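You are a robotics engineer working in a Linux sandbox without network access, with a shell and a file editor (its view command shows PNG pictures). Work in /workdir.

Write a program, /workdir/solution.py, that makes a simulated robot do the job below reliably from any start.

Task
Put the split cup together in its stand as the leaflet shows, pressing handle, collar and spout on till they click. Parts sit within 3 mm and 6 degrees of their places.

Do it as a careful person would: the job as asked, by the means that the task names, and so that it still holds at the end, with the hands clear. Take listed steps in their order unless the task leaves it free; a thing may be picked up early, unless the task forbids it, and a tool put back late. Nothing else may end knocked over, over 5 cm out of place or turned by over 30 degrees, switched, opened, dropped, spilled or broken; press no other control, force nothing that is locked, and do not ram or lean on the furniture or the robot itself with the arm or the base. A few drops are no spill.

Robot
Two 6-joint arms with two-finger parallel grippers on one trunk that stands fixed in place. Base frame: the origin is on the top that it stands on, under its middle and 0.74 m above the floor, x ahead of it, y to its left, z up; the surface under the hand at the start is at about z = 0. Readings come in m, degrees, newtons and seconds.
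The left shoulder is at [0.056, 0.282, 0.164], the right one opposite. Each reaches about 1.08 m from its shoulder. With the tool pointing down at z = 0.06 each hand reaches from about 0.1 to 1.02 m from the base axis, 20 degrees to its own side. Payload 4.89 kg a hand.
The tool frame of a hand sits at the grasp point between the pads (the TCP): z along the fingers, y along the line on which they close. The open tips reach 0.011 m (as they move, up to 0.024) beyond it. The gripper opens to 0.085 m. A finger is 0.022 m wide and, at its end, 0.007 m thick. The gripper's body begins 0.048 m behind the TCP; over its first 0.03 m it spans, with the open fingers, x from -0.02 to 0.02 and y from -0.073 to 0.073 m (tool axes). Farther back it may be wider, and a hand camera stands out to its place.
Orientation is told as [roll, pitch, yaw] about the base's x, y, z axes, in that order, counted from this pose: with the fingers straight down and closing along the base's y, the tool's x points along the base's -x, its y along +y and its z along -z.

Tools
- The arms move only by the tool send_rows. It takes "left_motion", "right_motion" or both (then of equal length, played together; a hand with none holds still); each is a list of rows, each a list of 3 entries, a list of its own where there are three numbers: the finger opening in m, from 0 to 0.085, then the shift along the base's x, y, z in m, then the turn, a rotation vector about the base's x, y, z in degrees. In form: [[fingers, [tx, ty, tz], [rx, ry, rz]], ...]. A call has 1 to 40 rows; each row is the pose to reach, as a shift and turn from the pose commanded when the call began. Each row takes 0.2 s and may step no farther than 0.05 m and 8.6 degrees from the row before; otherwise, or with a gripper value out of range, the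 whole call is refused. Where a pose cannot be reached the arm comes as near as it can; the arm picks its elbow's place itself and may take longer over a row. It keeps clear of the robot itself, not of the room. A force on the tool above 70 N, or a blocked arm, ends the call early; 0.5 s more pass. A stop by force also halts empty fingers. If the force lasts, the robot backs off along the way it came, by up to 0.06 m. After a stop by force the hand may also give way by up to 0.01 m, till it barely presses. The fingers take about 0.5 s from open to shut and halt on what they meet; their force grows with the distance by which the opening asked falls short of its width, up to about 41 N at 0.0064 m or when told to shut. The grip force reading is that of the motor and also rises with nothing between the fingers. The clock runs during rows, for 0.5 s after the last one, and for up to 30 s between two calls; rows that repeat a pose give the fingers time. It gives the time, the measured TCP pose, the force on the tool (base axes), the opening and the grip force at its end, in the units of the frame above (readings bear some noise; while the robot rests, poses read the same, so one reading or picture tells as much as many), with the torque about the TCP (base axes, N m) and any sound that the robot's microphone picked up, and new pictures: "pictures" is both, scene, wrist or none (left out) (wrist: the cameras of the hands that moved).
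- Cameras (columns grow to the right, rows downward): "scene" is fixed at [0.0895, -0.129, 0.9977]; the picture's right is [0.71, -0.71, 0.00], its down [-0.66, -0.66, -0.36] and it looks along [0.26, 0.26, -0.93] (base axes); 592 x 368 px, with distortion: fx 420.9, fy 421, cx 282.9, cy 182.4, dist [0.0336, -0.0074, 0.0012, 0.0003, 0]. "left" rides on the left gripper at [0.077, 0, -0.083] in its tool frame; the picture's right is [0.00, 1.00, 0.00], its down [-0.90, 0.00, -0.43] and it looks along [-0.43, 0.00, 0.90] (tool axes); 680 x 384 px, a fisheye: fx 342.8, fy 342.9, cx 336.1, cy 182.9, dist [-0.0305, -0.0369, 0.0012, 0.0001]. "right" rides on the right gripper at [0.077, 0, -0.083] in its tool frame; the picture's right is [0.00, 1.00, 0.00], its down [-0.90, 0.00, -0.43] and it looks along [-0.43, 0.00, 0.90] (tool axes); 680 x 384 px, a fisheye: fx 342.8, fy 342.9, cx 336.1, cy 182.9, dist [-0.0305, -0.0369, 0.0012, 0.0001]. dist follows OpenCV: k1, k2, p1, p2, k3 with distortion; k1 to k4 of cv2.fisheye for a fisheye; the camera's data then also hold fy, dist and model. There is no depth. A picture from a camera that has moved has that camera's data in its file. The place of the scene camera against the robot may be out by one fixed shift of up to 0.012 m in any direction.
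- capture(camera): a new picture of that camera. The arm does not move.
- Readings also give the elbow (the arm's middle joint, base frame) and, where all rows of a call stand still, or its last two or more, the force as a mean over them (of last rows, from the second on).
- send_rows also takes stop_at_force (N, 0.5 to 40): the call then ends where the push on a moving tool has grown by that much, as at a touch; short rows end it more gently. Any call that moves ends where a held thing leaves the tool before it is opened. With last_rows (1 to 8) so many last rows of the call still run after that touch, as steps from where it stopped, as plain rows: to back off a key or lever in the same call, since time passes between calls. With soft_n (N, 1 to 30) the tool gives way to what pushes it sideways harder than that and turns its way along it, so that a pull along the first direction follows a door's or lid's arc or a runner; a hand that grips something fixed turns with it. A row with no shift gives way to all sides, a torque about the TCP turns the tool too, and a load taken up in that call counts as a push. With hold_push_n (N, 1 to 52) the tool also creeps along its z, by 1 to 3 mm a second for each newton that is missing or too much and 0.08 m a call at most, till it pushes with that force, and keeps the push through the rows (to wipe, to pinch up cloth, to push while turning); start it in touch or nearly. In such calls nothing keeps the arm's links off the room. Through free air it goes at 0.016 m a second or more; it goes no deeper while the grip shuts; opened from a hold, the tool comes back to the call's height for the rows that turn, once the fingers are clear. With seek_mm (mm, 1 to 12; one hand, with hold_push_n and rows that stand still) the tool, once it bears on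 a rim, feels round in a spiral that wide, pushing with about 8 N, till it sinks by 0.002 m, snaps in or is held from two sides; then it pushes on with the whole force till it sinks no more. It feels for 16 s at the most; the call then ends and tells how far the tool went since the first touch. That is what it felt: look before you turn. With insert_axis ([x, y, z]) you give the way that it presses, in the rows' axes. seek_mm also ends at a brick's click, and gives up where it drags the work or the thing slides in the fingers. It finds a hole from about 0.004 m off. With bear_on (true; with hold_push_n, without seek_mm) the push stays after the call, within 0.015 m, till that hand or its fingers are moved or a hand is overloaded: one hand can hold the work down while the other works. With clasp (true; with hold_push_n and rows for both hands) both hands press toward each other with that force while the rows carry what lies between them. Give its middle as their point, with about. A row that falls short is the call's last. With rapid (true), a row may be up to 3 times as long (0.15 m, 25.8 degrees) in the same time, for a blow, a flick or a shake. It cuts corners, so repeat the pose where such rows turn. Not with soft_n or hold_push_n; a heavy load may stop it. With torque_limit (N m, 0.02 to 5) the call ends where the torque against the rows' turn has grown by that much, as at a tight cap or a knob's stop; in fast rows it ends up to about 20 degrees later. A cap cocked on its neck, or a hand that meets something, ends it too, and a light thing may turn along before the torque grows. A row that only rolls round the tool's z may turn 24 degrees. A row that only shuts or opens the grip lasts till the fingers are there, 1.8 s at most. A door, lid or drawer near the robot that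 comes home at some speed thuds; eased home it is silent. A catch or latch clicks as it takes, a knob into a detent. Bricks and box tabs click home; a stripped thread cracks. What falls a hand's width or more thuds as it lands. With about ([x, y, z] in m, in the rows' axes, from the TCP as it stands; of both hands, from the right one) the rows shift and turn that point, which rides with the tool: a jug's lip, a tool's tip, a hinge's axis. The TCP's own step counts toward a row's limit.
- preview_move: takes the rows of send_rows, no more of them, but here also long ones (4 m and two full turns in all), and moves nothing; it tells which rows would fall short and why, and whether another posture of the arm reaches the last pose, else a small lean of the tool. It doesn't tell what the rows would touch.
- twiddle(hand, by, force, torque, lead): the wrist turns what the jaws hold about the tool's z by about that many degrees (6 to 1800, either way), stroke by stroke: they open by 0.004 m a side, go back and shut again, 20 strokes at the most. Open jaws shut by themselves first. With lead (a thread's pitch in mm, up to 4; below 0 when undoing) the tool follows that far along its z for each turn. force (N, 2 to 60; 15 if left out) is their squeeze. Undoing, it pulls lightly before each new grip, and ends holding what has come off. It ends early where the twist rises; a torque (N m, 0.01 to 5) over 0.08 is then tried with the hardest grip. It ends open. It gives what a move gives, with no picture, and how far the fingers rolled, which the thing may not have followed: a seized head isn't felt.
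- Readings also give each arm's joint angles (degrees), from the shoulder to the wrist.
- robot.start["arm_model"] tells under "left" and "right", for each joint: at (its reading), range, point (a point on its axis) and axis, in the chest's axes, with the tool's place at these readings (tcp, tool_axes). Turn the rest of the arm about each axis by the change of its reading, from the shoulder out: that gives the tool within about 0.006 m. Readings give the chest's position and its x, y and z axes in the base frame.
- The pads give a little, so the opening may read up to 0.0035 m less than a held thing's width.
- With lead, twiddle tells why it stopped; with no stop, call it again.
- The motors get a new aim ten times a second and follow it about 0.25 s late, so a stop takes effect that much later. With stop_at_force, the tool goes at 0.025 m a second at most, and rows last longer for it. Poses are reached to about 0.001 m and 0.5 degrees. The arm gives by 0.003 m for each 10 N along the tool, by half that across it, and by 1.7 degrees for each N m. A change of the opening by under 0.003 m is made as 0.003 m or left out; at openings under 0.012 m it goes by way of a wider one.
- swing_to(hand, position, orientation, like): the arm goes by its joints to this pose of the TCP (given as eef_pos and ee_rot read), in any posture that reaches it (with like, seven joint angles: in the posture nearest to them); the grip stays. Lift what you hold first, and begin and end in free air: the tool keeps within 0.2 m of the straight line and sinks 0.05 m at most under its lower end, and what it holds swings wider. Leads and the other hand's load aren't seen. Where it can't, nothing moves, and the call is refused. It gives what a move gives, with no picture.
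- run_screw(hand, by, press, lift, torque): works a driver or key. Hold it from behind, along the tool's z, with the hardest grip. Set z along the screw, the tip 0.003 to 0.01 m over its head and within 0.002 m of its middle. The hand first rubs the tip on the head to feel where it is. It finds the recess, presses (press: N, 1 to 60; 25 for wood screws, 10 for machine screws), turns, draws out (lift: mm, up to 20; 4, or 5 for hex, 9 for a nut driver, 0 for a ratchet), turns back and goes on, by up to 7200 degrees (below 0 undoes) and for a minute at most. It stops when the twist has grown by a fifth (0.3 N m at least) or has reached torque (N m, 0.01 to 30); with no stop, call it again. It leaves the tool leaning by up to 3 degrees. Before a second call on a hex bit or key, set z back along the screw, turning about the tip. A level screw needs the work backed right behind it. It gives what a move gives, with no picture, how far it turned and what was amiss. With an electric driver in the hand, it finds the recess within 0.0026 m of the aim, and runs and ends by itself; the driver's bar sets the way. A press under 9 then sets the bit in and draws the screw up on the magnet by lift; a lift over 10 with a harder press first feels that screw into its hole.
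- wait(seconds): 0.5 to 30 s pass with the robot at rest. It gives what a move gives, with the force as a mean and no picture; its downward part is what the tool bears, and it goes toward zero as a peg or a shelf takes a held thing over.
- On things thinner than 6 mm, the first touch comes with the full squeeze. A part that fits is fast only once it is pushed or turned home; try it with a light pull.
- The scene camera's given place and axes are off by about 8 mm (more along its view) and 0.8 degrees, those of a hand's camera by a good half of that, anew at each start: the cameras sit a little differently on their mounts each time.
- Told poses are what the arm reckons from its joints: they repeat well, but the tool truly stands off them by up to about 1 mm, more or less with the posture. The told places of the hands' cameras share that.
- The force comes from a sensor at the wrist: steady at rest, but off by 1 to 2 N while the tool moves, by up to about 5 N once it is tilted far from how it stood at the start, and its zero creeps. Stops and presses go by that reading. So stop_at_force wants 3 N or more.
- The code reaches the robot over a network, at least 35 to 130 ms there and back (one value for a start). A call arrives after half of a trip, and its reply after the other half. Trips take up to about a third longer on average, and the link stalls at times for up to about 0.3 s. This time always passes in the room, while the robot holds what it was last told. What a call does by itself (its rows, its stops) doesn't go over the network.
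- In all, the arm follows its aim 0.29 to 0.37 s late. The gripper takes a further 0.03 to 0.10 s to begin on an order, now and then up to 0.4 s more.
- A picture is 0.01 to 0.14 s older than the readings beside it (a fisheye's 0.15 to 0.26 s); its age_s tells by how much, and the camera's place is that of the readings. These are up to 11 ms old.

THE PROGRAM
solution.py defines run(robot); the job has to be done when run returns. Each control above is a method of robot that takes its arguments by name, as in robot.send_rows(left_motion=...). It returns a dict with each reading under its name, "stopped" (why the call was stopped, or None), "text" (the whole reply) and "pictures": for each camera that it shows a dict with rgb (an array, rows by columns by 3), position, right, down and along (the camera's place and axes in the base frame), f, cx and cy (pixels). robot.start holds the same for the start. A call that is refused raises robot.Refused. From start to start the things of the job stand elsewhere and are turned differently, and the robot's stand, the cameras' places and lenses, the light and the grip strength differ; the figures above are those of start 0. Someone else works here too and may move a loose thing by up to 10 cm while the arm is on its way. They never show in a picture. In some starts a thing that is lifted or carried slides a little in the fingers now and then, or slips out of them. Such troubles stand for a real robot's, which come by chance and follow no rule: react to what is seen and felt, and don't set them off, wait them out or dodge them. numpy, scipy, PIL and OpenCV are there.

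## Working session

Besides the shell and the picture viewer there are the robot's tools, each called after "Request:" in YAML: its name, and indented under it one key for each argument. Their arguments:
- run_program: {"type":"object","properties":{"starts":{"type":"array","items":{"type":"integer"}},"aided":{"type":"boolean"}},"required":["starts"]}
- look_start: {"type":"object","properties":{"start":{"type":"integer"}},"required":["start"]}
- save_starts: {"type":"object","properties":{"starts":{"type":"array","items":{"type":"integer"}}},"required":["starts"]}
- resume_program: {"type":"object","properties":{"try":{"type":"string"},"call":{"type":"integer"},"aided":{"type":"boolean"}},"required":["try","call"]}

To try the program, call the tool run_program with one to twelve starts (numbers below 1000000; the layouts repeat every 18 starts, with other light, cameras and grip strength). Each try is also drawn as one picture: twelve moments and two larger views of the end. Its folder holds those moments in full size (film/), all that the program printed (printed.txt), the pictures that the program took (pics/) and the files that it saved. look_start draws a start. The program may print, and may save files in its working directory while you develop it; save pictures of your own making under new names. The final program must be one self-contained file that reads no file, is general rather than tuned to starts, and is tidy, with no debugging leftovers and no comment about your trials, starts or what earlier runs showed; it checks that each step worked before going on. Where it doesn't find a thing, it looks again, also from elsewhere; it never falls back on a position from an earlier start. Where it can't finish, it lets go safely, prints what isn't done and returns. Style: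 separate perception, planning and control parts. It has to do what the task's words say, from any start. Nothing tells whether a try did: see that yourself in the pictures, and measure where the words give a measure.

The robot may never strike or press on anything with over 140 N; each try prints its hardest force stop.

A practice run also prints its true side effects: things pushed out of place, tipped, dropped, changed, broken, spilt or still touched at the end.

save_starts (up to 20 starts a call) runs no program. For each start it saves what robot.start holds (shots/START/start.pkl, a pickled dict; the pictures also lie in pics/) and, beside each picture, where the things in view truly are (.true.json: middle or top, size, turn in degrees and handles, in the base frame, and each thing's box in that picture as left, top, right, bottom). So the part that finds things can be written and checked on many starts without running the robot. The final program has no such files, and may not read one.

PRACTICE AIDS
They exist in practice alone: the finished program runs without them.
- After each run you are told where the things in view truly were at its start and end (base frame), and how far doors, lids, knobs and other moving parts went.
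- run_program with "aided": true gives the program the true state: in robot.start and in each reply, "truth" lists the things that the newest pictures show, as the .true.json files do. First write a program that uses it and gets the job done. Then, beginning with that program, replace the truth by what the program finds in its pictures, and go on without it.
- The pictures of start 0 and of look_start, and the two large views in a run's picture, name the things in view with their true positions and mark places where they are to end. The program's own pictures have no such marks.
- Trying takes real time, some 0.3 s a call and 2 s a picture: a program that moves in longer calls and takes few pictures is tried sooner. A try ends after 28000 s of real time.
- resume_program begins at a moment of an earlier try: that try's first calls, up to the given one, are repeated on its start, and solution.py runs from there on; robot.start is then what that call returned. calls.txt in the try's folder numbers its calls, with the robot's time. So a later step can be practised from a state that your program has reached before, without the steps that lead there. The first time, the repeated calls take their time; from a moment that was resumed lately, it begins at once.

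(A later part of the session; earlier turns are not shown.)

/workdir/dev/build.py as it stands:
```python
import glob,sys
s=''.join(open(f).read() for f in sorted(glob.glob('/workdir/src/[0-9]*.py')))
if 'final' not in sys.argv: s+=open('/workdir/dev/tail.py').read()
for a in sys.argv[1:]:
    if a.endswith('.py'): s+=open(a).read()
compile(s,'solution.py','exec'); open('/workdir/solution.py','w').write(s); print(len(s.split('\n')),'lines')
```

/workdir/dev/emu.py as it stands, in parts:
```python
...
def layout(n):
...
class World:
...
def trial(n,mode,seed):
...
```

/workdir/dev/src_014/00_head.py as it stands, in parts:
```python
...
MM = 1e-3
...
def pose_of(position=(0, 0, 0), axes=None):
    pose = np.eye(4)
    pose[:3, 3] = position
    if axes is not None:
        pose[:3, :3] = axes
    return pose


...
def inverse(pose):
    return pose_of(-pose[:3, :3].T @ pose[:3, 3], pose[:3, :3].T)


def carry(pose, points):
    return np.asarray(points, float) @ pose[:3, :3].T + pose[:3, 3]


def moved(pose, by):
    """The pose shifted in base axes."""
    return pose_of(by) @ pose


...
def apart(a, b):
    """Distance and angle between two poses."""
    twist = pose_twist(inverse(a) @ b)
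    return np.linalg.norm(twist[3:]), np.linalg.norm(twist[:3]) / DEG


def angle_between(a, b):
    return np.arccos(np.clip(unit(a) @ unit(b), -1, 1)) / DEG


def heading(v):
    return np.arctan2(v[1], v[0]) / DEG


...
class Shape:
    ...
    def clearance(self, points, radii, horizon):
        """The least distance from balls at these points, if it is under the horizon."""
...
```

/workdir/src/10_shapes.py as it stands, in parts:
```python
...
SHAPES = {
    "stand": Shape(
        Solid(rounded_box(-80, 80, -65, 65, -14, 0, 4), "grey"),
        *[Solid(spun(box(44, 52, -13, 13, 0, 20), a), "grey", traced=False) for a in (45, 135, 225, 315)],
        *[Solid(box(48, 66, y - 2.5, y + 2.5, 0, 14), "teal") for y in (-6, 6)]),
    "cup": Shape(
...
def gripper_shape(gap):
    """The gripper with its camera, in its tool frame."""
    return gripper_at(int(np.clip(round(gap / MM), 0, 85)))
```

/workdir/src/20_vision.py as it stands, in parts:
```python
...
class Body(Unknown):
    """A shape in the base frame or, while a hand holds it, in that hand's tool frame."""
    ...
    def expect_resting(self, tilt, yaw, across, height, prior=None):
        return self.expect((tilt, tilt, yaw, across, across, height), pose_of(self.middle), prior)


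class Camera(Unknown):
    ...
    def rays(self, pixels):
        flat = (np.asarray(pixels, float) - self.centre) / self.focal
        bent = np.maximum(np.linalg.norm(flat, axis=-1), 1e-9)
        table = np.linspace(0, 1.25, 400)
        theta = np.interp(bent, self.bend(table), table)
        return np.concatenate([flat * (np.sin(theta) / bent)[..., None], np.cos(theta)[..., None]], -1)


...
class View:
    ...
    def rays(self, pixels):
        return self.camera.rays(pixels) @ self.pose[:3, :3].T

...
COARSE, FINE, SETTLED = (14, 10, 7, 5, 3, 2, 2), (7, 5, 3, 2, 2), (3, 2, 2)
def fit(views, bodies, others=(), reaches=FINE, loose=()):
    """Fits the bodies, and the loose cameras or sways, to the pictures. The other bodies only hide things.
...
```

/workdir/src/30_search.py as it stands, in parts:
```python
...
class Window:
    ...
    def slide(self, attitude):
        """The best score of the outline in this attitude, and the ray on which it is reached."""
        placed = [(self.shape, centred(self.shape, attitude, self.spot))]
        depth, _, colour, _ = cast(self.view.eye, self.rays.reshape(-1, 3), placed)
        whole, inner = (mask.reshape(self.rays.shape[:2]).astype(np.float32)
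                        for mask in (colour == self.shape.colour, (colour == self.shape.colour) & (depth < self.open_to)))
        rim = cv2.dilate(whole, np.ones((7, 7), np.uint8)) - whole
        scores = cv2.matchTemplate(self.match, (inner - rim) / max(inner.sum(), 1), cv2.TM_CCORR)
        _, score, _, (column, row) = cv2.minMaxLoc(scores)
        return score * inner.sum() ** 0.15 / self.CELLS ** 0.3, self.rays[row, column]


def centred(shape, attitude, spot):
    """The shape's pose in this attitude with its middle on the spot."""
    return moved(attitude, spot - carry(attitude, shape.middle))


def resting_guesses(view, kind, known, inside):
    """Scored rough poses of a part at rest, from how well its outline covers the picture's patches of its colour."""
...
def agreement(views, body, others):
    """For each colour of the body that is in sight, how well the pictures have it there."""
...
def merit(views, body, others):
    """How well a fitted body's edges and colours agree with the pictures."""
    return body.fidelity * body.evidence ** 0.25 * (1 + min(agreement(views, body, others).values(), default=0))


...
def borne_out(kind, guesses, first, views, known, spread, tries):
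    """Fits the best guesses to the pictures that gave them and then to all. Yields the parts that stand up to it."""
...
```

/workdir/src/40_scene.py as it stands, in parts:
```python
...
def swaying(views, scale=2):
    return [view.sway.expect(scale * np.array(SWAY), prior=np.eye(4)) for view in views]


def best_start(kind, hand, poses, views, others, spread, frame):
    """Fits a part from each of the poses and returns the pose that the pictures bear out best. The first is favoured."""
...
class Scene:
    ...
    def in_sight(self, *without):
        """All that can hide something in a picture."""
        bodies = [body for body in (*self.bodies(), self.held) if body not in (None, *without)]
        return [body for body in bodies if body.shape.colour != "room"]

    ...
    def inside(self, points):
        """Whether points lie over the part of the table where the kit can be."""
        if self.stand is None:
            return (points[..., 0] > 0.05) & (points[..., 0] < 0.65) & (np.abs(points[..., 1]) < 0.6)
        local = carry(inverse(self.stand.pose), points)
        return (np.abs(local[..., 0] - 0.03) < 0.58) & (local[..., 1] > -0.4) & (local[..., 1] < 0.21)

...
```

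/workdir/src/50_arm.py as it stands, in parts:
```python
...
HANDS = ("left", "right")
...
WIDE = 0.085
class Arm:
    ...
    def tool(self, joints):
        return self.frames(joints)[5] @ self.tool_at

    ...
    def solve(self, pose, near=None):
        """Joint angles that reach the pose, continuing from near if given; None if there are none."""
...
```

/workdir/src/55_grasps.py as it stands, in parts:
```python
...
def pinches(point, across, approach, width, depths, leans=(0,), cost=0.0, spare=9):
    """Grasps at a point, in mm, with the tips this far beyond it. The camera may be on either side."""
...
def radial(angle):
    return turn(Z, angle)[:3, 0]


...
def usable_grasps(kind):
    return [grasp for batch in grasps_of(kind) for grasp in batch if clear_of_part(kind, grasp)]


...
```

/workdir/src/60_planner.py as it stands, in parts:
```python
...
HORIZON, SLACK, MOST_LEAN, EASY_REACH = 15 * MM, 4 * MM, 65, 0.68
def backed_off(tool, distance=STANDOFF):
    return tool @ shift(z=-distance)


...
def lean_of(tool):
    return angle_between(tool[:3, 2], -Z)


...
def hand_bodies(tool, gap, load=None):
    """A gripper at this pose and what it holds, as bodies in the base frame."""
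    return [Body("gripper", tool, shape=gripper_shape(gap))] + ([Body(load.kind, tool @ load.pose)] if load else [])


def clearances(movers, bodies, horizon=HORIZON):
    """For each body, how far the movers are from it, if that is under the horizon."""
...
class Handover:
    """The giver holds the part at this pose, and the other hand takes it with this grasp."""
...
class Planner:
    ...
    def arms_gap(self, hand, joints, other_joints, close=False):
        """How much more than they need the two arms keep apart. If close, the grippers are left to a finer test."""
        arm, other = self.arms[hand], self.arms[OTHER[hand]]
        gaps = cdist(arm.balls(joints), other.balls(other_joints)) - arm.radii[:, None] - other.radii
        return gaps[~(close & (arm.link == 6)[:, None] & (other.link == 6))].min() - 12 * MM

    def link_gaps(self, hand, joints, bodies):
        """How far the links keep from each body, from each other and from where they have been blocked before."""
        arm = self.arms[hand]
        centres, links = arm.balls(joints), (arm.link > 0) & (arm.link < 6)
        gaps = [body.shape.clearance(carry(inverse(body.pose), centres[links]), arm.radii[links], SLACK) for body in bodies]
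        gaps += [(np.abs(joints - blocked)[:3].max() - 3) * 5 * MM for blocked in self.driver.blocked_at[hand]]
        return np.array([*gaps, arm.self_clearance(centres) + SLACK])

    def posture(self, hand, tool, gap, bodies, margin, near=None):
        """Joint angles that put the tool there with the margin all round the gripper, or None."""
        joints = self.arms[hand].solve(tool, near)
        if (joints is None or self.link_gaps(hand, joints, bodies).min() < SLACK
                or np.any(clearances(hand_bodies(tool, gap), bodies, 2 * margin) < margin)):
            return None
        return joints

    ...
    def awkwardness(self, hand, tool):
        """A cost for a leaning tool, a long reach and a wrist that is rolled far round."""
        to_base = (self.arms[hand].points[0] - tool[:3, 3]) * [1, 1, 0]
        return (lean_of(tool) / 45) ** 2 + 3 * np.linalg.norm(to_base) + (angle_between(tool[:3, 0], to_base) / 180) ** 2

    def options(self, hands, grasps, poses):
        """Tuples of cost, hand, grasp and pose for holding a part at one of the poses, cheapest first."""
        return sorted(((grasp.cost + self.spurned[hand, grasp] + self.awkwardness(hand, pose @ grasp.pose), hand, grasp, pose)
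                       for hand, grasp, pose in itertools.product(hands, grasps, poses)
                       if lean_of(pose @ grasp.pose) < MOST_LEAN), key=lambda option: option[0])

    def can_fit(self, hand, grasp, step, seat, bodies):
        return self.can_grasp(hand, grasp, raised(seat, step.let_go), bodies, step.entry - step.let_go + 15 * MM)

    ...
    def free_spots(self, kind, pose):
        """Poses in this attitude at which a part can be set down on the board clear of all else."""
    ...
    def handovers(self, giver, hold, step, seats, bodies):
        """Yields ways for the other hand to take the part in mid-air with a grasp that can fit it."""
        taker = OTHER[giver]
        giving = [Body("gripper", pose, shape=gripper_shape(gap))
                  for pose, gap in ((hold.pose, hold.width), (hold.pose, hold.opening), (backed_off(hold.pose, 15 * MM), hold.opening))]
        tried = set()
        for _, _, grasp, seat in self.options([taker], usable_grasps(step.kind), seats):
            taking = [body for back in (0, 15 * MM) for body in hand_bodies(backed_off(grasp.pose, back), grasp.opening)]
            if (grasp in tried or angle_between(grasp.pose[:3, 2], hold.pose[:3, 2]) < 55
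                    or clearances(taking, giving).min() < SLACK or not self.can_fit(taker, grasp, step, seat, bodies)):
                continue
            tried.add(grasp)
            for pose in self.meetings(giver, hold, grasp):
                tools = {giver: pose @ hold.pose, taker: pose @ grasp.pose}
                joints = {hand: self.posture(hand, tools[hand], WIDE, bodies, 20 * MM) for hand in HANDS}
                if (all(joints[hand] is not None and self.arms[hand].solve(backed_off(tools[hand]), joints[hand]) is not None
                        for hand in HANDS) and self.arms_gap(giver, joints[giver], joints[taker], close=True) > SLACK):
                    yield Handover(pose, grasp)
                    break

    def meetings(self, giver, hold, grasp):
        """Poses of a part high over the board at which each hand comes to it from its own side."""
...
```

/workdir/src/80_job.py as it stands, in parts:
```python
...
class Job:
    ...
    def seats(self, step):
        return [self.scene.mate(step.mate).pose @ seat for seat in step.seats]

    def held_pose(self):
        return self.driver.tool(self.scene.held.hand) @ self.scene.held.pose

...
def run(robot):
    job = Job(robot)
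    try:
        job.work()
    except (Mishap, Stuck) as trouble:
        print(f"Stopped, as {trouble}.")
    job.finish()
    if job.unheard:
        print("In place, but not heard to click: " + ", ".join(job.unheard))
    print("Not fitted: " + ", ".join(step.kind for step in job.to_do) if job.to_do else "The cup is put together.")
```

```bash
cd /workdir && cp -r src dev/src_backup_021 && awk 'length>120 {print FILENAME":"FNR": "length": "$0}' src/*.py; python3 - <<'E'
import ast, collections
src=open('/workdir/solution.py').read(); t=ast.parse(src)
names=collections.Counter()
for n in ast.walk(t):
    if isinstance(n,ast.Name) and isinstance(n.ctx,ast.Load): names[n.id]+=1
    if isinstance(n,ast.Attribute) and isinstance(n.ctx,ast.Load): names[n.attr]+=1
for n in ast.walk(t):
    if isinstance(n,(ast.FunctionDef,ast.ClassDef)) and not names[n.name] and not n.name.startswith('__'): print('unused def',n.name)
    if isinstance(n,(ast.Import,ast.ImportFrom)):
        for a in n.names:
            if not names[a.asname or a.name]: print('unused import',a.name)
    if isinstance(n,ast.Attribute) and isinstance(n.ctx,ast.Store) and not names[n.attr]: print('unused attr',n.attr)
    if isinstance(n,ast.FunctionDef):
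        used={m.id for m in ast.walk(n) if isinstance(m,ast.Name) and isinstance(m.ctx,ast.Load)}
        for a in n.args.args:
            if a.arg not in used and a.arg!='self': print('unused arg',n.name,a.arg)
        for m in ast.walk(n):
            if isinstance(m,ast.Name) and isinstance(m.ctx,ast.Store) and m.id not in used and m.id!='_': print('unused local',n.name,m.id)
for n in t.body:
    if isinstance(n,ast.Assign):
        for m in ast.walk(n):
            if isinstance(m,ast.Name) and isinstance(m.ctx,ast.Store) and not names[m.id]: print('unused global',m.id)
E
head -20 solution.py; grep -n -iE "truth|start [0-9]|trial[s ]|run[s]? |debug|open\(" solution.py
```

```text
src/00_head.py:195: 121:         points = np.vstack([self.corners, *[h.points for s in self.solids for h in (s.hull, s.hollow) if h is not None]])
src/20_vision.py:43: 124:         """Sets the prior, by default the present pose. The spread is in degrees and mm, about the frame or its own axes."""
src/30_search.py:57: 122:                         for mask in (colour == self.shape.colour, (colour == self.shape.colour) & (depth < self.open_to)))
src/30_search.py:110: 123:                 yield from ((score, centred(shape, attitude, middle)) for score, middle, attitude in found if score > 0.15)
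src/30_search.py:179: 127:             bodies = list(borne_out(kind, resting_guesses(view, kind, known, inside), [view], views, known, (6, 10, 10, 4), 6))
src/30_search.py:188: 121:     best = max((body for body in found if inside(body.middle)), key=lambda body: merit(views, body, known), default=None)
src/40_scene.py:16: 121:     """Fits a part from each of the poses and returns the pose that the pictures bear out best. The first is favoured."""
src/40_scene.py:108: 121:         """A part that was let go over its seat, as the pictures show it there or on the way down; None if they don't."""
src/40_scene.py:110: 122:         starts = [moved(part.seat, height * Z) for height in np.arange(0, (part.pose - part.seat)[2, 3] + 3 * MM, 7 * MM)]
src/40_scene.py:111: 129:         found = Body(part.kind, best_start(part.kind, None, starts, views, others, (2, 2, 2, 1.5, 1.5, 4), pose_of(part.middle)))
src/40_scene.py:112: 123:         fit(views, [found.expect_resting(2, 2, 1.5, 4), self.stand], self.in_sight(part, self.stand), FINE, swaying(views))
src/40_scene.py:113: 127:         seen = found.support > 0.25 and found.evidence > 15 and agreement(views, found, others).get(part.shape.colour, 0) > 0.4
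src/50_arm.py:34: 122:             (1, elbow, upper_end + 0.02 * out, 0.068), (2, elbow, wrist, 0.045), (2, wrist - 0.035 * pitch, wrist, 0.048),
src/55_grasps.py:149: 123:         return [press for angle in range(0, 180, 30) for press in pinches((0, 0, 16), radial(angle), -Z, 72, [0], spare=0)]
src/60_planner.py:79: 124:         gaps = [body.shape.clearance(carry(inverse(body.pose), centres[links]), arm.radii[links], SLACK) for body in bodies]
src/60_planner.py:94: 127:         return any(self.arms_gap(hand, joints, refuge) > SLACK and self.link_gaps(other, refuge, self.scene.fixtures).min() > 0
src/60_planner.py:110: 121:         return (lean_of(tool) / 45) ** 2 + 3 * np.linalg.norm(to_base) + (angle_between(tool[:3, 0], to_base) / 180) ** 2
src/60_planner.py:114: 126:         return sorted(((grasp.cost + self.spurned[hand, grasp] + self.awkwardness(hand, pose @ grasp.pose), hand, grasp, pose)
src/60_planner.py:127: 122:         """Yields pairs of hand and grasp: some that can fit the part, some that can pass it on, then any that lift it."""
src/60_planner.py:130: 127:         direct = sorted(((cost + onward + apart(part.pose, seat)[1] / 120, hand, grasp, seat) for cost, hand, grasp, _ in picks
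src/60_planner.py:173: 136:                   for pose, gap in ((hold.pose, hold.width), (hold.pose, hold.opening), (backed_off(hold.pose, 15 * MM), hold.opening))]
src/60_planner.py:176: 121:             taking = [body for back in (0, 15 * MM) for body in hand_bodies(backed_off(grasp.pose, back), grasp.opening)]
src/60_planner.py:184: 125:                 if (all(joints[hand] is not None and self.arms[hand].solve(backed_off(tools[hand]), joints[hand]) is not None
src/60_planner.py:247: 121:             return np.append(self.link_gaps(hand, joints, bodies), self.arms_gap(hand, joints, other_joints, close=True))
src/60_planner.py:300: 124:         placed = [(shape, pose), (gripper_shape(gap), tools[0]), *[(body.shape, body.pose) for body in self.scene.bodies()]]
src/70_control.py:66: 122:         lengths = np.cumsum([0] + [max(np.divide(apart(a, b), (step, self.TURN))) + 1e-6 for a, b in zip(path, path[1:])])
src/80_job.py:109: 121:         """The loose part for this step. If one is missing, looks where it last was, then over the board and round it."""
src/80_job.py:188: 123:         for plan in itertools.islice(self.planner.handovers(giver, self.grasp, step, self.seats(step), scene.bodies()), 4):
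src/80_job.py:216: 123:         spots = [spot for pose in (self.taken_from, self.held_pose()) for spot in self.planner.free_spots(held.kind, pose)]
src/80_job.py:273: 122:         """Pushes the part down with the fingertips, harder each time, till it clicks. Returns whether it is felt home."""
unused def run
import contextlib
import functools
import itertools
from collections import Counter, defaultdict
from dataclasses import dataclass, replace

import cv2
import numpy as np
from scipy.linalg import block_diag
from scipy.spatial import ConvexHull
from scipy.spatial.distance import cdist
from scipy.spatial.transform import Rotation

MM = 1e-3
DEG = np.pi / 180
X, Y, Z = np.eye(3)


# ======================================================================================
# Geometry: poses are 4 x 4 matrices, lengths are in m and angles in degrees
810:    trials = [Body(body.kind, pose, body.hand).expect_resting(2, 2, 2, 2) for pose in (body.pose, body.pose @ spin)]
811:    for trial in trials:
813:    return trials[1].pose if trials[1].fidelity > trials[0].fidelity + 0.025 else body.pose
871:    trials = [Body(kind, pose, hand).expect(spread, frame) for pose in poses]
872:    for trial in trials:
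874:    merits = [merit(views, trial, others) for trial in trials]
876:    return trials[int(np.argmax(merits))].pose
934:        trial = Body(part.kind, part.pose).expect_resting(1.5, 2, 2.5, 1)
1620:        """Moves along a path that should be free. If it runs into something, it comes a little way back."""
```

```bash
cd /workdir && python3 - <<'E'
def sub(f, old, new):
    p='src/'+f; s=open(p).read(); assert s.count(old)==1,(f,old,s.count(old)); open(p,'w').write(s.replace(old,new))

sub('00_head.py','import contextlib\n','''"""Puts the split cup together in its stand, in the order of the leaflet.

Perception fits models of the parts to the pictures of the two hand cameras. Planning picks grasps, viewpoints and
routes that keep clear of what was seen. Control turns them into rows and reads forces and sounds. The job ties
them together: each part is found, picked, measured in the hand, felt into its seat, pressed home and checked.
"""
import contextlib
''')
sub('00_head.py','''        points = np.vstack([self.corners, *[h.points for s in self.solids for h in (s.hull, s.hollow) if h is not None]])
''','''        hulls = [h for s in self.solids for h in (s.hull, s.hollow) if h is not None]
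        points = np.vstack([self.corners, *[h.points for h in hulls]])
''')
sub('20_vision.py','"""Sets the prior, by default the present pose. The spread is in degrees and mm, about the frame or its own axes."""',
 '"""Sets the prior, by default the present pose, with a spread in degrees and mm in the frame or its own axes."""'.replace(' by default the present pose, with',' or takes the present pose, with').replace('"""Sets the prior, or takes the present pose, with a spread in degrees and mm in the frame or its own axes."""','"""Sets the prior (by default the present pose) and its spread, in degrees and mm about the frame."""'))
sub('30_search.py','''        whole, inner = (mask.reshape(self.rays.shape[:2]).astype(np.float32)
                        for mask in (colour == self.shape.colour, (colour == self.shape.colour) & (depth < self.open_to)))
''','''        covered = colour == self.shape.colour
        whole, inner = (mask.reshape(self.rays.shape[:2]).astype(np.float32)
                        for mask in (covered, covered & (depth < self.open_to)))
''')
sub('30_search.py','''                yield from ((score, centred(shape, attitude, middle)) for score, middle, attitude in found if score > 0.15)
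''','''                yield from ((score, centred(shape, attitude, middle))
                            for score, middle, attitude in found if score > 0.15)
''')
sub('30_search.py','''            bodies = list(borne_out(kind, resting_guesses(view, kind, known, inside), [view], views, known, (6, 10, 10, 4), 6))
''','''            guesses = resting_guesses(view, kind, known, inside)
            bodies = list(borne_out(kind, guesses, [view], views, known, (6, 10, 10, 4), 6))
''')
sub('30_search.py','''    best = max((body for body in found if inside(body.middle)), key=lambda body: merit(views, body, known), default=None)
''','''    found = [body for body in found if inside(body.middle)]
    best = max(found, key=lambda body: merit(views, body, known), default=None)
''')
sub('40_scene.py','"""Fits a part from each of the poses and returns the pose that the pictures bear out best. The first is favoured."""',
 '"""Fits a part from each of the poses and returns the best fit. The first pose is favoured."""')
sub('40_scene.py','''        """A part that was let go over its seat, as the pictures show it there or on the way down; None if they don't."""
        others = self.in_sight(part)
        starts = [moved(part.seat, height * Z) for height in np.arange(0, (part.pose - part.seat)[2, 3] + 3 * MM, 7 * MM)]
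        found = Body(part.kind, best_start(part.kind, None, starts, views, others, (2, 2, 2, 1.5, 1.5, 4), pose_of(part.middle)))
        fit(views, [found.expect_resting(2, 2, 1.5, 4), self.stand], self.in_sight(part, self.stand), FINE, swaying(views))
        seen = found.support > 0.25 and found.evidence > 15 and agreement(views, found, others).get(part.shape.colour, 0) > 0.4
        return found if seen else None
''','''        """A part that was let go over its seat, as the pictures show it there or on the way down, or None."""
        others, highest = self.in_sight(part), (part.pose - part.seat)[2, 3] + 3 * MM
        starts = [moved(part.seat, height * Z) for height in np.arange(0, highest, 7 * MM)]
        pose = best_start(part.kind, None, starts, views, others, (2, 2, 2, 1.5, 1.5, 4), pose_of(part.middle))
        found = Body(part.kind, pose).expect_resting(2, 2, 1.5, 4)
        fit(views, [found, self.stand], self.in_sight(part, self.stand), FINE, swaying(views))
        coloured = agreement(views, found, others).get(part.shape.colour, 0) > 0.4
        return found if coloured and found.support > 0.25 and found.evidence > 15 else None
''')
sub('50_arm.py','''            (1, elbow, upper_end + 0.02 * out, 0.068), (2, elbow, wrist, 0.045), (2, wrist - 0.035 * pitch, wrist, 0.048),
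''','''            (1, elbow, upper_end + 0.02 * out, 0.068),
            (2, elbow, wrist, 0.045), (2, wrist - 0.035 * pitch, wrist, 0.048),
''')
sub('55_grasps.py','''        return [press for angle in range(0, 180, 30) for press in pinches((0, 0, 16), radial(angle), -Z, 72, [0], spare=0)]
''','''        return [press for angle in range(0, 180, 30)
                for press in pinches((0, 0, 16), radial(angle), -Z, 72, [0], spare=0)]
''')
sub('60_planner.py','''        gaps = [body.shape.clearance(carry(inverse(body.pose), centres[links]), arm.radii[links], SLACK) for body in bodies]
''','''        gaps = [body.shape.clearance(carry(inverse(body.pose), centres[links]), arm.radii[links], SLACK)
                for body in bodies]
''')
sub('60_planner.py','''        return any(self.arms_gap(hand, joints, refuge) > SLACK and self.link_gaps(other, refuge, self.scene.fixtures).min() > 0
                   for refuge in self.refuges[other])
''','''        return any(self.arms_gap(hand, joints, refuge) > SLACK
                   and self.link_gaps(other, refuge, self.scene.fixtures).min() > 0 for refuge in self.refuges[other])
''')
sub('60_planner.py','''        return (lean_of(tool) / 45) ** 2 + 3 * np.linalg.norm(to_base) + (angle_between(tool[:3, 0], to_base) / 180) ** 2
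''','''        roll = angle_between(tool[:3, 0], to_base)
        return (lean_of(tool) / 45) ** 2 + 3 * np.linalg.norm(to_base) + (roll / 180) ** 2
''')
sub('60_planner.py','''        return sorted(((grasp.cost + self.spurned[hand, grasp] + self.awkwardness(hand, pose @ grasp.pose), hand, grasp, pose)
                       for hand, grasp, pose in itertools.product(hands, grasps, poses)
                       if lean_of(pose @ grasp.pose) < MOST_LEAN), key=lambda option: option[0])
''','''        def cost(hand, grasp, pose):
            return grasp.cost + self.spurned[hand, grasp] + self.awkwardness(hand, pose @ grasp.pose)

        ways = [(hand, grasp, pose) for hand, grasp, pose in itertools.product(hands, grasps, poses)
                if lean_of(pose @ grasp.pose) < MOST_LEAN]
        return sorted(((cost(*way), *way) for way in ways), key=lambda option: option[0])
''')
sub('60_planner.py','"""Yields pairs of hand and grasp: some that can fit the part, some that can pass it on, then any that lift it."""',
 '"""Yields pairs of hand and grasp: some that can fit the part, some that can pass it on, then any others."""')
sub('60_planner.py','''        direct = sorted(((cost + onward + apart(part.pose, seat)[1] / 120, hand, grasp, seat) for cost, hand, grasp, _ in picks
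''','''        direct = sorted(((cost + onward + apart(part.pose, seat)[1] / 120, hand, grasp, seat)
                         for cost, hand, grasp, _ in picks
''')
sub('60_planner.py','''        giving = [Body("gripper", pose, shape=gripper_shape(gap))
                  for pose, gap in ((hold.pose, hold.width), (hold.pose, hold.opening), (backed_off(hold.pose, 15 * MM), hold.opening))]
        tried = set()
        for _, _, grasp, seat in self.options([taker], usable_grasps(step.kind), seats):
            taking = [body for back in (0, 15 * MM) for body in hand_bodies(backed_off(grasp.pose, back), grasp.opening)]
            if (grasp in tried or angle_between(grasp.pose[:3, 2], hold.pose[:3, 2]) < 55
                    or clearances(taking, giving).min() < SLACK or not self.can_fit(taker, grasp, step, seat, bodies)):
                continue
            tried.add(grasp)
            for pose in self.meetings(giver, hold, grasp):
                tools = {giver: pose @ hold.pose, taker: pose @ grasp.pose}
                joints = {hand: self.posture(hand, tools[hand], WIDE, bodies, 20 * MM) for hand in HANDS}
                if (all(joints[hand] is not None and self.arms[hand].solve(backed_off(tools[hand]), joints[hand]) is not None
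                        for hand in HANDS) and self.arms_gap(giver, joints[giver], joints[taker], close=True) > SLACK):
                    yield Handover(pose, grasp)
                    break
''','''
        def coming_to(grasp):
            return [body for back in (0, 15 * MM) for body in hand_bodies(backed_off(grasp.pose, back), grasp.opening)]

        def posture_at(hand, tool):
            joints = self.posture(hand, tool, WIDE, bodies, 20 * MM)
            return None if joints is None or self.arms[hand].solve(backed_off(tool), joints) is None else joints

        giving, tried = hand_bodies(hold.pose, hold.width) + coming_to(hold), set()
        for _, _, grasp, seat in self.options([taker], usable_grasps(step.kind), seats):
            if (grasp in tried or angle_between(grasp.pose[:3, 2], hold.pose[:3, 2]) < 55
                    or clearances(coming_to(grasp), giving).min() < SLACK
                    or not self.can_fit(taker, grasp, step, seat, bodies)):
                continue
            tried.add(grasp)
            for pose in self.meetings(giver, hold, grasp):
                postures = posture_at(giver, pose @ hold.pose), posture_at(taker, pose @ grasp.pose)
                if all(joints is not None for joints in postures) and self.arms_gap(giver, *postures, True) > SLACK:
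                    yield Handover(pose, grasp)
                    break
''')
sub('60_planner.py','''            return np.append(self.link_gaps(hand, joints, bodies), self.arms_gap(hand, joints, other_joints, close=True))
''','''            return np.r_[self.link_gaps(hand, joints, bodies), self.arms_gap(hand, joints, other_joints, close=True)]
''')
sub('60_planner.py','''        placed = [(shape, pose), (gripper_shape(gap), tools[0]), *[(body.shape, body.pose) for body in self.scene.bodies()]]
''','''        placed = [(shape, pose), (gripper_shape(gap), tools[0])]
        placed += [(body.shape, body.pose) for body in self.scene.bodies()]
''')
sub('70_control.py','''        lengths = np.cumsum([0] + [max(np.divide(apart(a, b), (step, self.TURN))) + 1e-6 for a, b in zip(path, path[1:])])
''','''        legs = [max(np.divide(apart(a, b), (step, self.TURN))) + 1e-6 for a, b in zip(path, path[1:])]
        lengths = np.cumsum([0, *legs])
''')
sub('80_job.py','"""The loose part for this step. If one is missing, looks where it last was, then over the board and round it."""',
 '"""The loose part for this step. If one is missing, looks where it last was, then all over the table."""')
sub('80_job.py','''        for plan in itertools.islice(self.planner.handovers(giver, self.grasp, step, self.seats(step), scene.bodies()), 4):
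''','''        plans = self.planner.handovers(giver, self.grasp, step, self.seats(step), scene.bodies())
        for plan in itertools.islice(plans, 4):
''')
sub('80_job.py','''        spots = [spot for pose in (self.taken_from, self.held_pose()) for spot in self.planner.free_spots(held.kind, pose)]
''','''        spots = [spot for pose in (self.taken_from, self.held_pose())
                 for spot in self.planner.free_spots(held.kind, pose)]
''')
sub('80_job.py','"""Pushes the part down with the fingertips, harder each time, till it clicks. Returns whether it is felt home."""',
 '"""Pushes the part down with the fingertips, ever harder, till it clicks. Returns whether it is felt home."""')
sub('80_job.py','''        print(f"Stopped, as {trouble}.")
''','''        print(f"Stopped, as {trouble}.")
    except (ArithmeticError, LookupError, ValueError) as error:
        print(f"Stopped, as a calculation failed: {error!r}.")
''')
E
awk 'length>120 {print FILENAME":"FNR": "length": "$0}' src/*.py; grep -n "Sets the prior" src/20_vision.py; python3 dev/build.py && (dev/emu2.sh plain 0 18 | tail -25)
```

```text
43:        """Sets the prior (by default the present pose) and its spread, in degrees and mm about the frame."""
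2188 lines
0 L0 ok 22s   {'HO-han': 1}
1 L1 ok 10s   {'HO-han': 1}
2 L2 ok 15s   {'HO-han': 1}
3 L3 ok 11s   
4 L4 ok 13s   {'HO-han': 1}
5 L5 ok 11s   
6 L6 ok 11s   
7 L7 ok 14s   
8 L8 ok 14s   
9 L9 ok 22s   {'HO-han': 1}
10 L10 ok 11s   
11 L11 ok 12s   
12 L12 ok 11s   
13 L13 ok 12s   {'HO-han': 1}
14 L14 ok 10s   {'HO-han': 1}
15 L15 FAILED the handle could not be fitted 22s  {'there is no way to take the handle.': 10} 
16 L16 ok 19s   {'HO-han': 1}
17 L17 ok 10s   
```

```bash
cd /workdir && cat dev/emu.py; cat dev/pk.py; ls runs | tail -40 | tr '\n' ' '
```

```text
# kinematic emulator: python3 dev/emu.py MODE first last   (MODE: plain | move | drop[:kind])
exec(open('/workdir/dev/lib.py').read())
import time,sys,io,traceback
from scipy.spatial import Delaunay
def layout(n):
    st=pickle.load(open(f'shots/{n}/start.pkl','rb')); T={}
    for f in glob.glob(f'shots/{n}/**/*.true.json',recursive=True):
        j=json.load(open(f)); j=j if isinstance(j,list) else j.get('things',j)
        for t in j: T[t['name']+(str(t['centre']) if 'divider' in t['name'] else '')]=t
    for d in (f'runs/014_start{n+36}',f'runs/019_start{n+36}' if n>12 else 'x'):
        if os.path.exists(d):
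            T={}; rec=pickle.load(open(d+'/rec.pkl','rb'))
            for k,r in rec[:9]:
                for t in r.get('truth',[]): T[t['name']]=t
    if 'cup stand' not in T and 'split cup board' in T: T['cup stand']={'name':'cup stand','centre':np.array(T['split cup board']['centre'])-[.03,0,0]}
    return st,T
@functools.lru_cache(None)
def stable(kind):
    sh=SHAPES[kind]; com=sh.flesh.mean(0) if kind!='cup' else np.array([2e-3,0,.036]); H=ConvexHull(sh.corners); eq=np.round(H.equations,5); out=[]
    for e in np.unique(eq,axis=0):
        pts=sh.corners[np.abs(sh.corners@e[:3]+e[3])<2e-5]; R=Rotation.align_vectors([-Z],[unit(e[:3])])[0].as_matrix()
        try:
            if Delaunay((pts@R.T)[:,:2]).find_simplex((R@com)[:2])>=0:
                h=-(com@e[:3]+e[3]); 
                if 'divider' in kind and h>.01: continue
                out.append((pose_of(axes=R),ConvexHull((pts@R.T)[:,:2]).volume**.5/h))
        except Exception: pass
    return out
class Refused(Exception): pass
class Fake:
    Refused=Refused
    def __init__(s,st):
        s.start=st; s.r={k:v for k,v in st.items() if k!='pictures'}; s.r['text']=''; s.r['stopped']=None; s.J=None; s.calls=0; s.notes=[]
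    def bind(s,J):
        s.J=J; s.q={h:J.driver.joints(h) for h in HANDS}; s.cmd={h:J.driver.tool(h) for h in HANDS}
    def wait(s,**k): s.r=dict(s.r,text='',stopped=None); return s.r
    def send_rows(s,**k):
        h='left' if 'left_motion' in k else 'right'; rows=k[h+'_motion']; arm=s.J.driver.arms[h]; r=dict(s.r,text='',stopped=None); s.calls+=1
        if not 1<=len(rows)<=40: raise Refused('count')
        base=prev=s.cmd[h]
        for g,t,w in rows:
            p=pose_of(base[:3,3]+t,Rotation.from_rotvec(w,degrees=True).as_matrix()@base[:3,:3]); d,a=apart(prev,p); prev=p
            if d>.05 or a>8.6: s.notes.append('REFUSED'); raise Refused('step')
        for g,t,w in rows:
            p=pose_of(base[:3,3]+t,Rotation.from_rotvec(w,degrees=True).as_matrix()@base[:3,:3]); q=arm.solve(p,s.q[h])
            if q is None: s.notes.append('short:'+sys._getframe(3).f_code.co_name); break
            if 'stop_at_force' in k and t[2]<-.05 and k['stop_at_force']==4 and carry(p@s.J.scene.held.pose,s.J.scene.held.shape.corners)[:,2].min()<.009: r['stopped']='force'; break
            s.q[h]=q; s.cmd[h]=p; s.check(h,q,p,g)
        if 'hold_push_n' in k: r['text']='heard: snap'
        if k.get('stop_at_force')==5: r['stopped']='force'
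        g=rows[-1][0]; p=s.cmd[h]
        if g==0:
            f=sys._getframe(3)
            if f.f_code.co_name=='grip': W.width[h]=f.f_back.f_locals['grasp'].width
            g=W.width.get(h,0)
        else: W.width.pop(h,None)
        if W.drop and s.J.scene.held and s.J.scene.held.kind==W.drop and s.J.scene.held.hand==h and W.rng.random()<.6 and len(rows)>3: W.fall(s.J,h,p); g=0; r['stopped']='the held thing left the tool'
        full=list(r[h+'_joint angles'])
        for i,v in zip(arm.real,s.q[h]): full[i]=v
        r.update({h+'_finger_gap':g,h+'_eef_pos':p[:3,3],h+'_ee_rot':Rotation.from_matrix(p[:3,:3]*[-1,1,-1]).as_euler('xyz',degrees=True),h+'_joint angles':full}); s.r=r; return r
    def check(s,h,q,p,g):
        J=s.J; sc=J.scene; fixed=[b for b in sc.fixtures]; who=[f.name for f in traceback.extract_stack()[-8:-2]]
        if J.planner.link_gaps(h,q,fixed+sc.fitted+W.true).min()<-2*MM: s.notes.append('link:'+'>'.join(w for w in who if w not in('send','follow','move'))[-30:])
        if J.planner.arms_gap(h,q,s.q[OTHER[h]],True)<0:
            a,b=J.driver.arms[h],J.driver.arms[OTHER[h]]; gaps=cdist(a.balls(q),b.balls(s.q[OTHER[h]]))-a.radii[:,None]-b.radii
            if gaps[~((a.link==6)[:,None]&(b.link==6))].min()<0: s.notes.append('arms:'+'>'.join(w for w in who if w not in('send','follow','move'))[-30:])
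        if 'press' not in who and 'let_go' not in who and 'close_on' not in who and g>0:
            c=clearances(hand_bodies(p,g),fixed+sc.fitted+W.true)
            if c.min()<0: s.notes.append('hand:'+(fixed+sc.fitted+W.true)[c.argmin()].kind+':'+'>'.join(w for w in who if w not in('send','follow','move'))[-30:])
class World:
    def __init__(s,n,mode,seed):
        s.rng=np.random.default_rng(seed); s.st,T=layout(n); s.width={}; s.what=''
        s.S=pose_of([*T['cup stand']['centre'][:2],0.023])@turn(Z,-90); s.true=[]; s.fix=[Body(k,s.S) for k in('stand','board','room')]+[Body('mast',np.eye(4))]
        def place(kind,t,rest):
            p=turn(Z,t['yaw'])@rest; p=moved(p,t['centre']-carry(p,SHAPES[kind].middle)); return Body(kind,p)
        for t in T.values():
            kind={v:k for k,v in TRUE.items()}.get(t['name'],t['name'])
            if kind in KIT and 'divider' not in kind: s.true.append(place(kind,t,RESTS[kind][seed%2 if kind=='handle' else 0][0]))
        for kind,(x,y) in zip(KIT[5:],RACKS): s.true.append(Body(kind,s.S@shift(x*MM,y*MM,-.014)))
        for kind in KIT[:5]:
            if not any(b.kind==kind for b in s.true):
                b=Body(kind,s.S@shift(-.3,.105,.018) if kind=='spout' else s.S@shift(0,.14,-.014)) if kind in('spout','lid') else Body(kind,moved(RESTS[kind][0][0],[.25,.3,0]))
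                if kind not in('spout','lid'): s.scatter(b,b.pose,.08,180)
                s.true.append(b)
        kind=mode.partition(':')[2]; s.move=s.drop=None
        if mode.startswith('move'): s.move=kind or s.rng.choice(['cup','handle','collar','lid'])
        if mode.startswith('drop'): s.drop=kind or s.rng.choice(KIT)
    def scatter(s,b,pose,reach,spin,others=()):
        for k in range(400):
            m=carry(pose,b.shape.middle); r=reach*(1+k/100)*s.rng.random()**.5; p=pose_of(m+r*radial(s.rng.uniform(0,360)))@turn(Z,s.rng.uniform(-spin,spin))@pose_of(-m)@pose
            loc=carry(inverse(s.S),carry(p,b.shape.middle)); level=.009 if abs(loc[0])<.45 and -.15<loc[1]<.21 else 0
            p=raised(p,level-carry(p,b.shape.corners)[:,2].min()); t=Body(b.kind,raised(p,1.2*MM)); O=[o for o in s.fix+s.true+list(others) if o is not b]
            arm=min(np.hypot(*(carry(p,b.shape.corners)[:,:2]-[.06,y]).T).min() for y in(.42,-.42))
            if clearances([t],O).min()>1*MM and min(clearances([o],[t]).min() for o in O if o.kind not in('room','mast'))>1*MM and arm>.085: b.pose=p; return
        raise RuntimeError('no place')
    def fall(s,J,h,p):
        kind=s.drop; s.drop=None; s.width.pop(h,None); rests=stable(kind); w=np.array([r[1] for r in rests]); att=turn(Z,s.rng.uniform(0,360))@rests[s.rng.choice(len(w),p=w**.5/(w**.5).sum())][0]
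        b=Body(kind,np.eye(4)); s.scatter(b,centred(b.shape,att,carry(p@J.scene.held.pose,b.shape.middle)),.06,180,J.scene.fitted); s.true.append(b); s.what=f'{kind} fell at {b.middle.round(3)} up {(b.pose[:3,:3].T@Z).round(2)}'
search=lambda kind,*a,**k: Body('stand',W.S)
calibrate=lambda *a: None
Job.look=lambda s,*h,**k:[None for _ in h]
def _find(s,kind,views,**k):
    if len(views)<3: F.notes.append(f'views{len(views)}')
    b=next((b for b in W.true if b.kind==kind and not any(getattr(l,'real',None) is b for l in s.loose)),None)
    if b: n=Body(kind,b.pose); n.real=b; s.loose.append(n)
Scene.find=_find
def _track(s,part,view):
    if part.kind==W.move and hasattr(part,'real'):
        W.move=None; W.scatter(part.real,part.real.pose,.1,45,s.fitted); W.what=f'{part.kind} moved to {part.real.middle.round(3)}'; return False
    return True
Scene.track=_track
Scene.gauge_held=lambda *a:True
def _gp(s,part,*a): return Body(part.kind,part.seat)
Scene.gauge_placed=_gp
_co=Job.close_on
def close_on(s,part,hand,grasp):
    _co(s,part,hand,grasp)
    if hasattr(part,'real'): W.true.remove(part.real)
Job.close_on=close_on
_pb=Job.set_down
def pb(s,**kw):
    k=s.scene.held.kind; F.notes.append('PUTBACK'); lg=s.let_go
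    s.let_go=lambda:(W.true.append(Body(k,s.held_pose())),lg()); _pb(s,**kw); del s.let_go
Job.set_down=pb
_ho=Job.hand_over
Job.hand_over=lambda s,st:(F.notes.append('HO-'+st.kind[:3]),_ho(s,st))
def trial(n,mode,seed):
    global W,F,J
    W=World(n,mode,seed); F=Fake(W.st); J=Job(F); F.bind(J); t0=time.time(); buf=io.StringIO(); end='ok'
    with contextlib.redirect_stdout(buf):
        try: J.work()
        except (Mishap,Stuck) as e: end='FAILED '+str(e)
        J.finish()
    tr=Counter(l[17:70] for l in buf.getvalue().splitlines() if 'not seen where' not in l and 'slipped' not in l)
    print(seed,'L%d'%n,end,'%.0fs'%(time.time()-t0),W.what,dict(tr) or '',dict(Counter(F.notes)) or '',flush=True)
if len(sys.argv)>3:
    for seed in range(int(sys.argv[2]),int(sys.argv[3])):
        try: trial(seed%18,sys.argv[1],seed)
        except KeyError as e: print(seed,'skip',e)
# why can't a dropped part be picked: python3 dev/pk.py MODE seeds
import sys; A=sys.argv[1:]; sys.argv=sys.argv[:1]
exec(open('/workdir/dev/emu.py').read())
import builtins
ATTEMPTS=3
_w=Planner.ways_to_pick
def w(P,part,step,seats):
    n=0
    for x in _w(P,part,step,seats): n+=1; yield x
    if getattr(P,'said',0): return
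    P.said=1; bodies=P.scene.bodies(part); picks=P.options(HANDS,usable_grasps(part.kind),[part.pose]); C=Counter()
    for _,h,g,_ in picks:
        tool=part.pose@g.pose; j=P.arms[h].solve(tool)
        if j is None: C[h,'reach']+=1; continue
        c=clearances(hand_bodies(tool,g.opening),bodies)
        if c.min()<1.2*MM: C[h,'hand-'+bodies[c.argmin()].kind]+=1; continue
        if P.link_gaps(h,j,bodies).min()<SLACK: C[h,'link']+=1; continue
        if not P.can_grasp(h,g,part.pose,bodies):
            r='lean' if lean_of(tool)>=MOST_LEAN else 'way' if not P.can_make_way(h,j) else None
            for nm,t in (('back',backed_off(tool)),('back3',backed_off(tool,STANDOFF/3)),('up',raised(tool,LIFT)),('up3',raised(tool,LIFT/3))):
                q=P.arms[h].solve(t,j); c=clearances(hand_bodies(t,g.opening),bodies)
                r=r or (nm+'-reach' if q is None else nm+'-'+bodies[c.argmin()].kind if c.min()<1.2*MM else nm+'-link' if P.link_gaps(h,q,bodies).min()<SLACK else None)
            C[h,r]+=1; continue
        C[h,'ok']+=1
        if C[h,'ok']<=3: C[h,'HO']+=bool(next(P.handovers(h,g,step,seats,bodies),None))
    builtins.print('   ways',n,dict(C),file=sys.stderr)
Planner.ways_to_pick=w
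for n in map(int,A[1:]): trial(n%18,A[0],n)
007_start0 008_start0 009_start0 010_start0 011_start0 012_start0 013_start0 014_start37 014_start38 014_start39 014_start40 014_start41 014_start42 014_start43 014_start44 014_start45 014_start46 014_start47 014_start48 015_start43 016_start43 017_start46 018_start37 018_start40 018_start41 019_start42 019_start44 019_start47 019_start49 019_start50 019_start51 019_start52 019_start53 019_start54 020_start55 020_start56 020_start57 021_start58 021_start59 021_start60 
```

```bash
cd /workdir && export OMP_NUM_THREADS=1 && python3 dev/pk.py plain 15 2>&1 | cut -c1-400; cat > dev/m.py <<'E'
import sys; sys.argv=sys.argv[:1]
exec(open('/workdir/dev/emu.py').read())
for seed in (15,):
    W=World(15,'plain',seed)
    print(W.S[:3,3]); 
    for b in W.true: print(b.kind,b.middle.round(3),heading(b.pose[:3,0]).round(), (b.pose[:3,:3].T@Z).round(2))
    st,T=layout(15); print(list(T))
E
python3 dev/m.py; grep -E "^PLAN handle|HANDOVER|FIND.*handle \[" runs/019_start51/log.txt | cut -c1-200; head -5 dev/lib.py
```

```text
   ways 0 {('left', 'reach'): 142, ('left', 'link'): 2, ('right', 'way'): 52, ('left', 'hand-board'): 8, ('right', 'hand-board'): 24, ('right', 'link'): 28, ('right', 'reach'): 48}
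15 L15 FAILED the handle could not be fitted 11s  {'there is no way to take the handle.': 3} 
[0.293 0.06  0.023]
cup [0.208 0.261 0.049] 10.0 [0. 0. 1.]
lid [0.433 0.06  0.026] -90.0 [0. 0. 1.]
handle [0.167 0.376 0.018] -4.0 [0. 1. 0.]
collar [0.413 0.271 0.017] -154.0 [0. 0. 1.]
spout [0.398 0.37  0.076] -90.0 [0. 0. 1.]
long divider [ 0.233 -0.14   0.046] -90.0 [0. 0. 1.]
medium divider [ 0.323 -0.14   0.046] -90.0 [0. 0. 1.]
medium divider [ 0.413 -0.14   0.046] -90.0 [0. 0. 1.]
short divider [ 0.278 -0.27   0.046] -90.0 [0. 0. 1.]
short divider [ 0.368 -0.27   0.046] -90.0 [0. 0. 1.]
['split cup', 'long divider', 'medium divider', 'short divider', 'dust lid', 'cup handle', 'cup collar', 'cup spout', 'split cup leaflet', 'cup stand', 'split cup board']
FIND v[0, 1, 2, 3, 4, 5, 6, 7] 3.9s handle ['handle [146.7 383.8 17.2] rpy [89.9 -0.1 -4.2] sup 0.93 ev 237 vs truth [-0.3  0.2 -0.8] tilt 90']
FIND v[50, 51, 52] 3.1s handle ['handle [146.7 382.4 18.4] rpy [89.7  0.4 -3.7] sup 0.88 ev 297 vs truth [-0.2 -1.1  0.3] tilt 90']
PLAN handle 0.3s ('left', 'grasp', '[44.5 19.1 16.1] rpy [180. -45. -90.]', 'w', 14.5, 'lean 45')
HANDOVER
FIND v[56, 57, 58] 16.6s handle ['handle [315.1 215.7 17.9] rpy [  89.4    0.2 -144.4] sup 0.96 ev 305 vs truth [-0.2  0.8 -0.1] tilt 90']
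PLAN handle 0.4s ('left', 'grasp', '[44.5 18.5 -3.0] rpy [ 90. -90.   0.]', 'w', 14.5, 'lean 1')
FIND v[60, 61, 62] 14.0s handle ['handle [287.6 284.3 18.1] rpy [  90.5   -0.1 -138.7] sup 0.90 ev 352 vs truth [0.1 0.4 0.1] tilt 90']
PLAN handle 0.4s ('left', 'grasp', '[44.5 21.5 -3.0] rpy [ 90. -90.   0.]', 'w', 14.5, 'lean 0')
HANDOVER
PLAN handle 0.1s ('right', 'grasp', '[27.0 0.0 47.4] rpy [180.   0.   0.]', 'w', 18.0, 'lean 48')
import glob, json, os, pickle, re
_src=''.join(open(f).read() for f in sorted(glob.glob('/workdir/src/[0-8]*.py')))
exec(compile(_src,'sol','exec'))
np.set_printoptions(precision=4,suppress=True,linewidth=170)
def pic(path):
```

```bash
cd /workdir && export OMP_NUM_THREADS=1 && cat > dev/m.py <<'E'
import sys; sys.argv=sys.argv[:1]
exec(open('/workdir/dev/emu.py').read())
ATTEMPTS=2
trial(15,'plain',16)   # handle on the face on which it lies in the simulator
def clear_of_part(kind, grasp):
    gripper = gripper_shape(grasp.opening)
    return SHAPES[kind].clearance(carry(grasp.pose, gripper.skin), np.zeros(len(gripper.skin)), 2 * MM) > 1.5 * MM
usable_grasps.cache_clear()
trial(15,'plain',15)   # other face, old filter
E
python3 dev/m.py; cat runs/0{14,18,19,20,21}_*/log.txt | grep -E "^FIND v\[0, .*handle \[" | sed 's/.*rpy \[ *\([-0-9]*\).*/\1/' | sort | uniq -c; python3 dev/build.py final
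```

```text
16 L15 ok 19s   {'HO-han': 1}
15 L15 FAILED the handle could not be fitted 13s  {'there is no way to take the handle.': 2} 
      3 88
     10 89
      5 90
2094 lines
```

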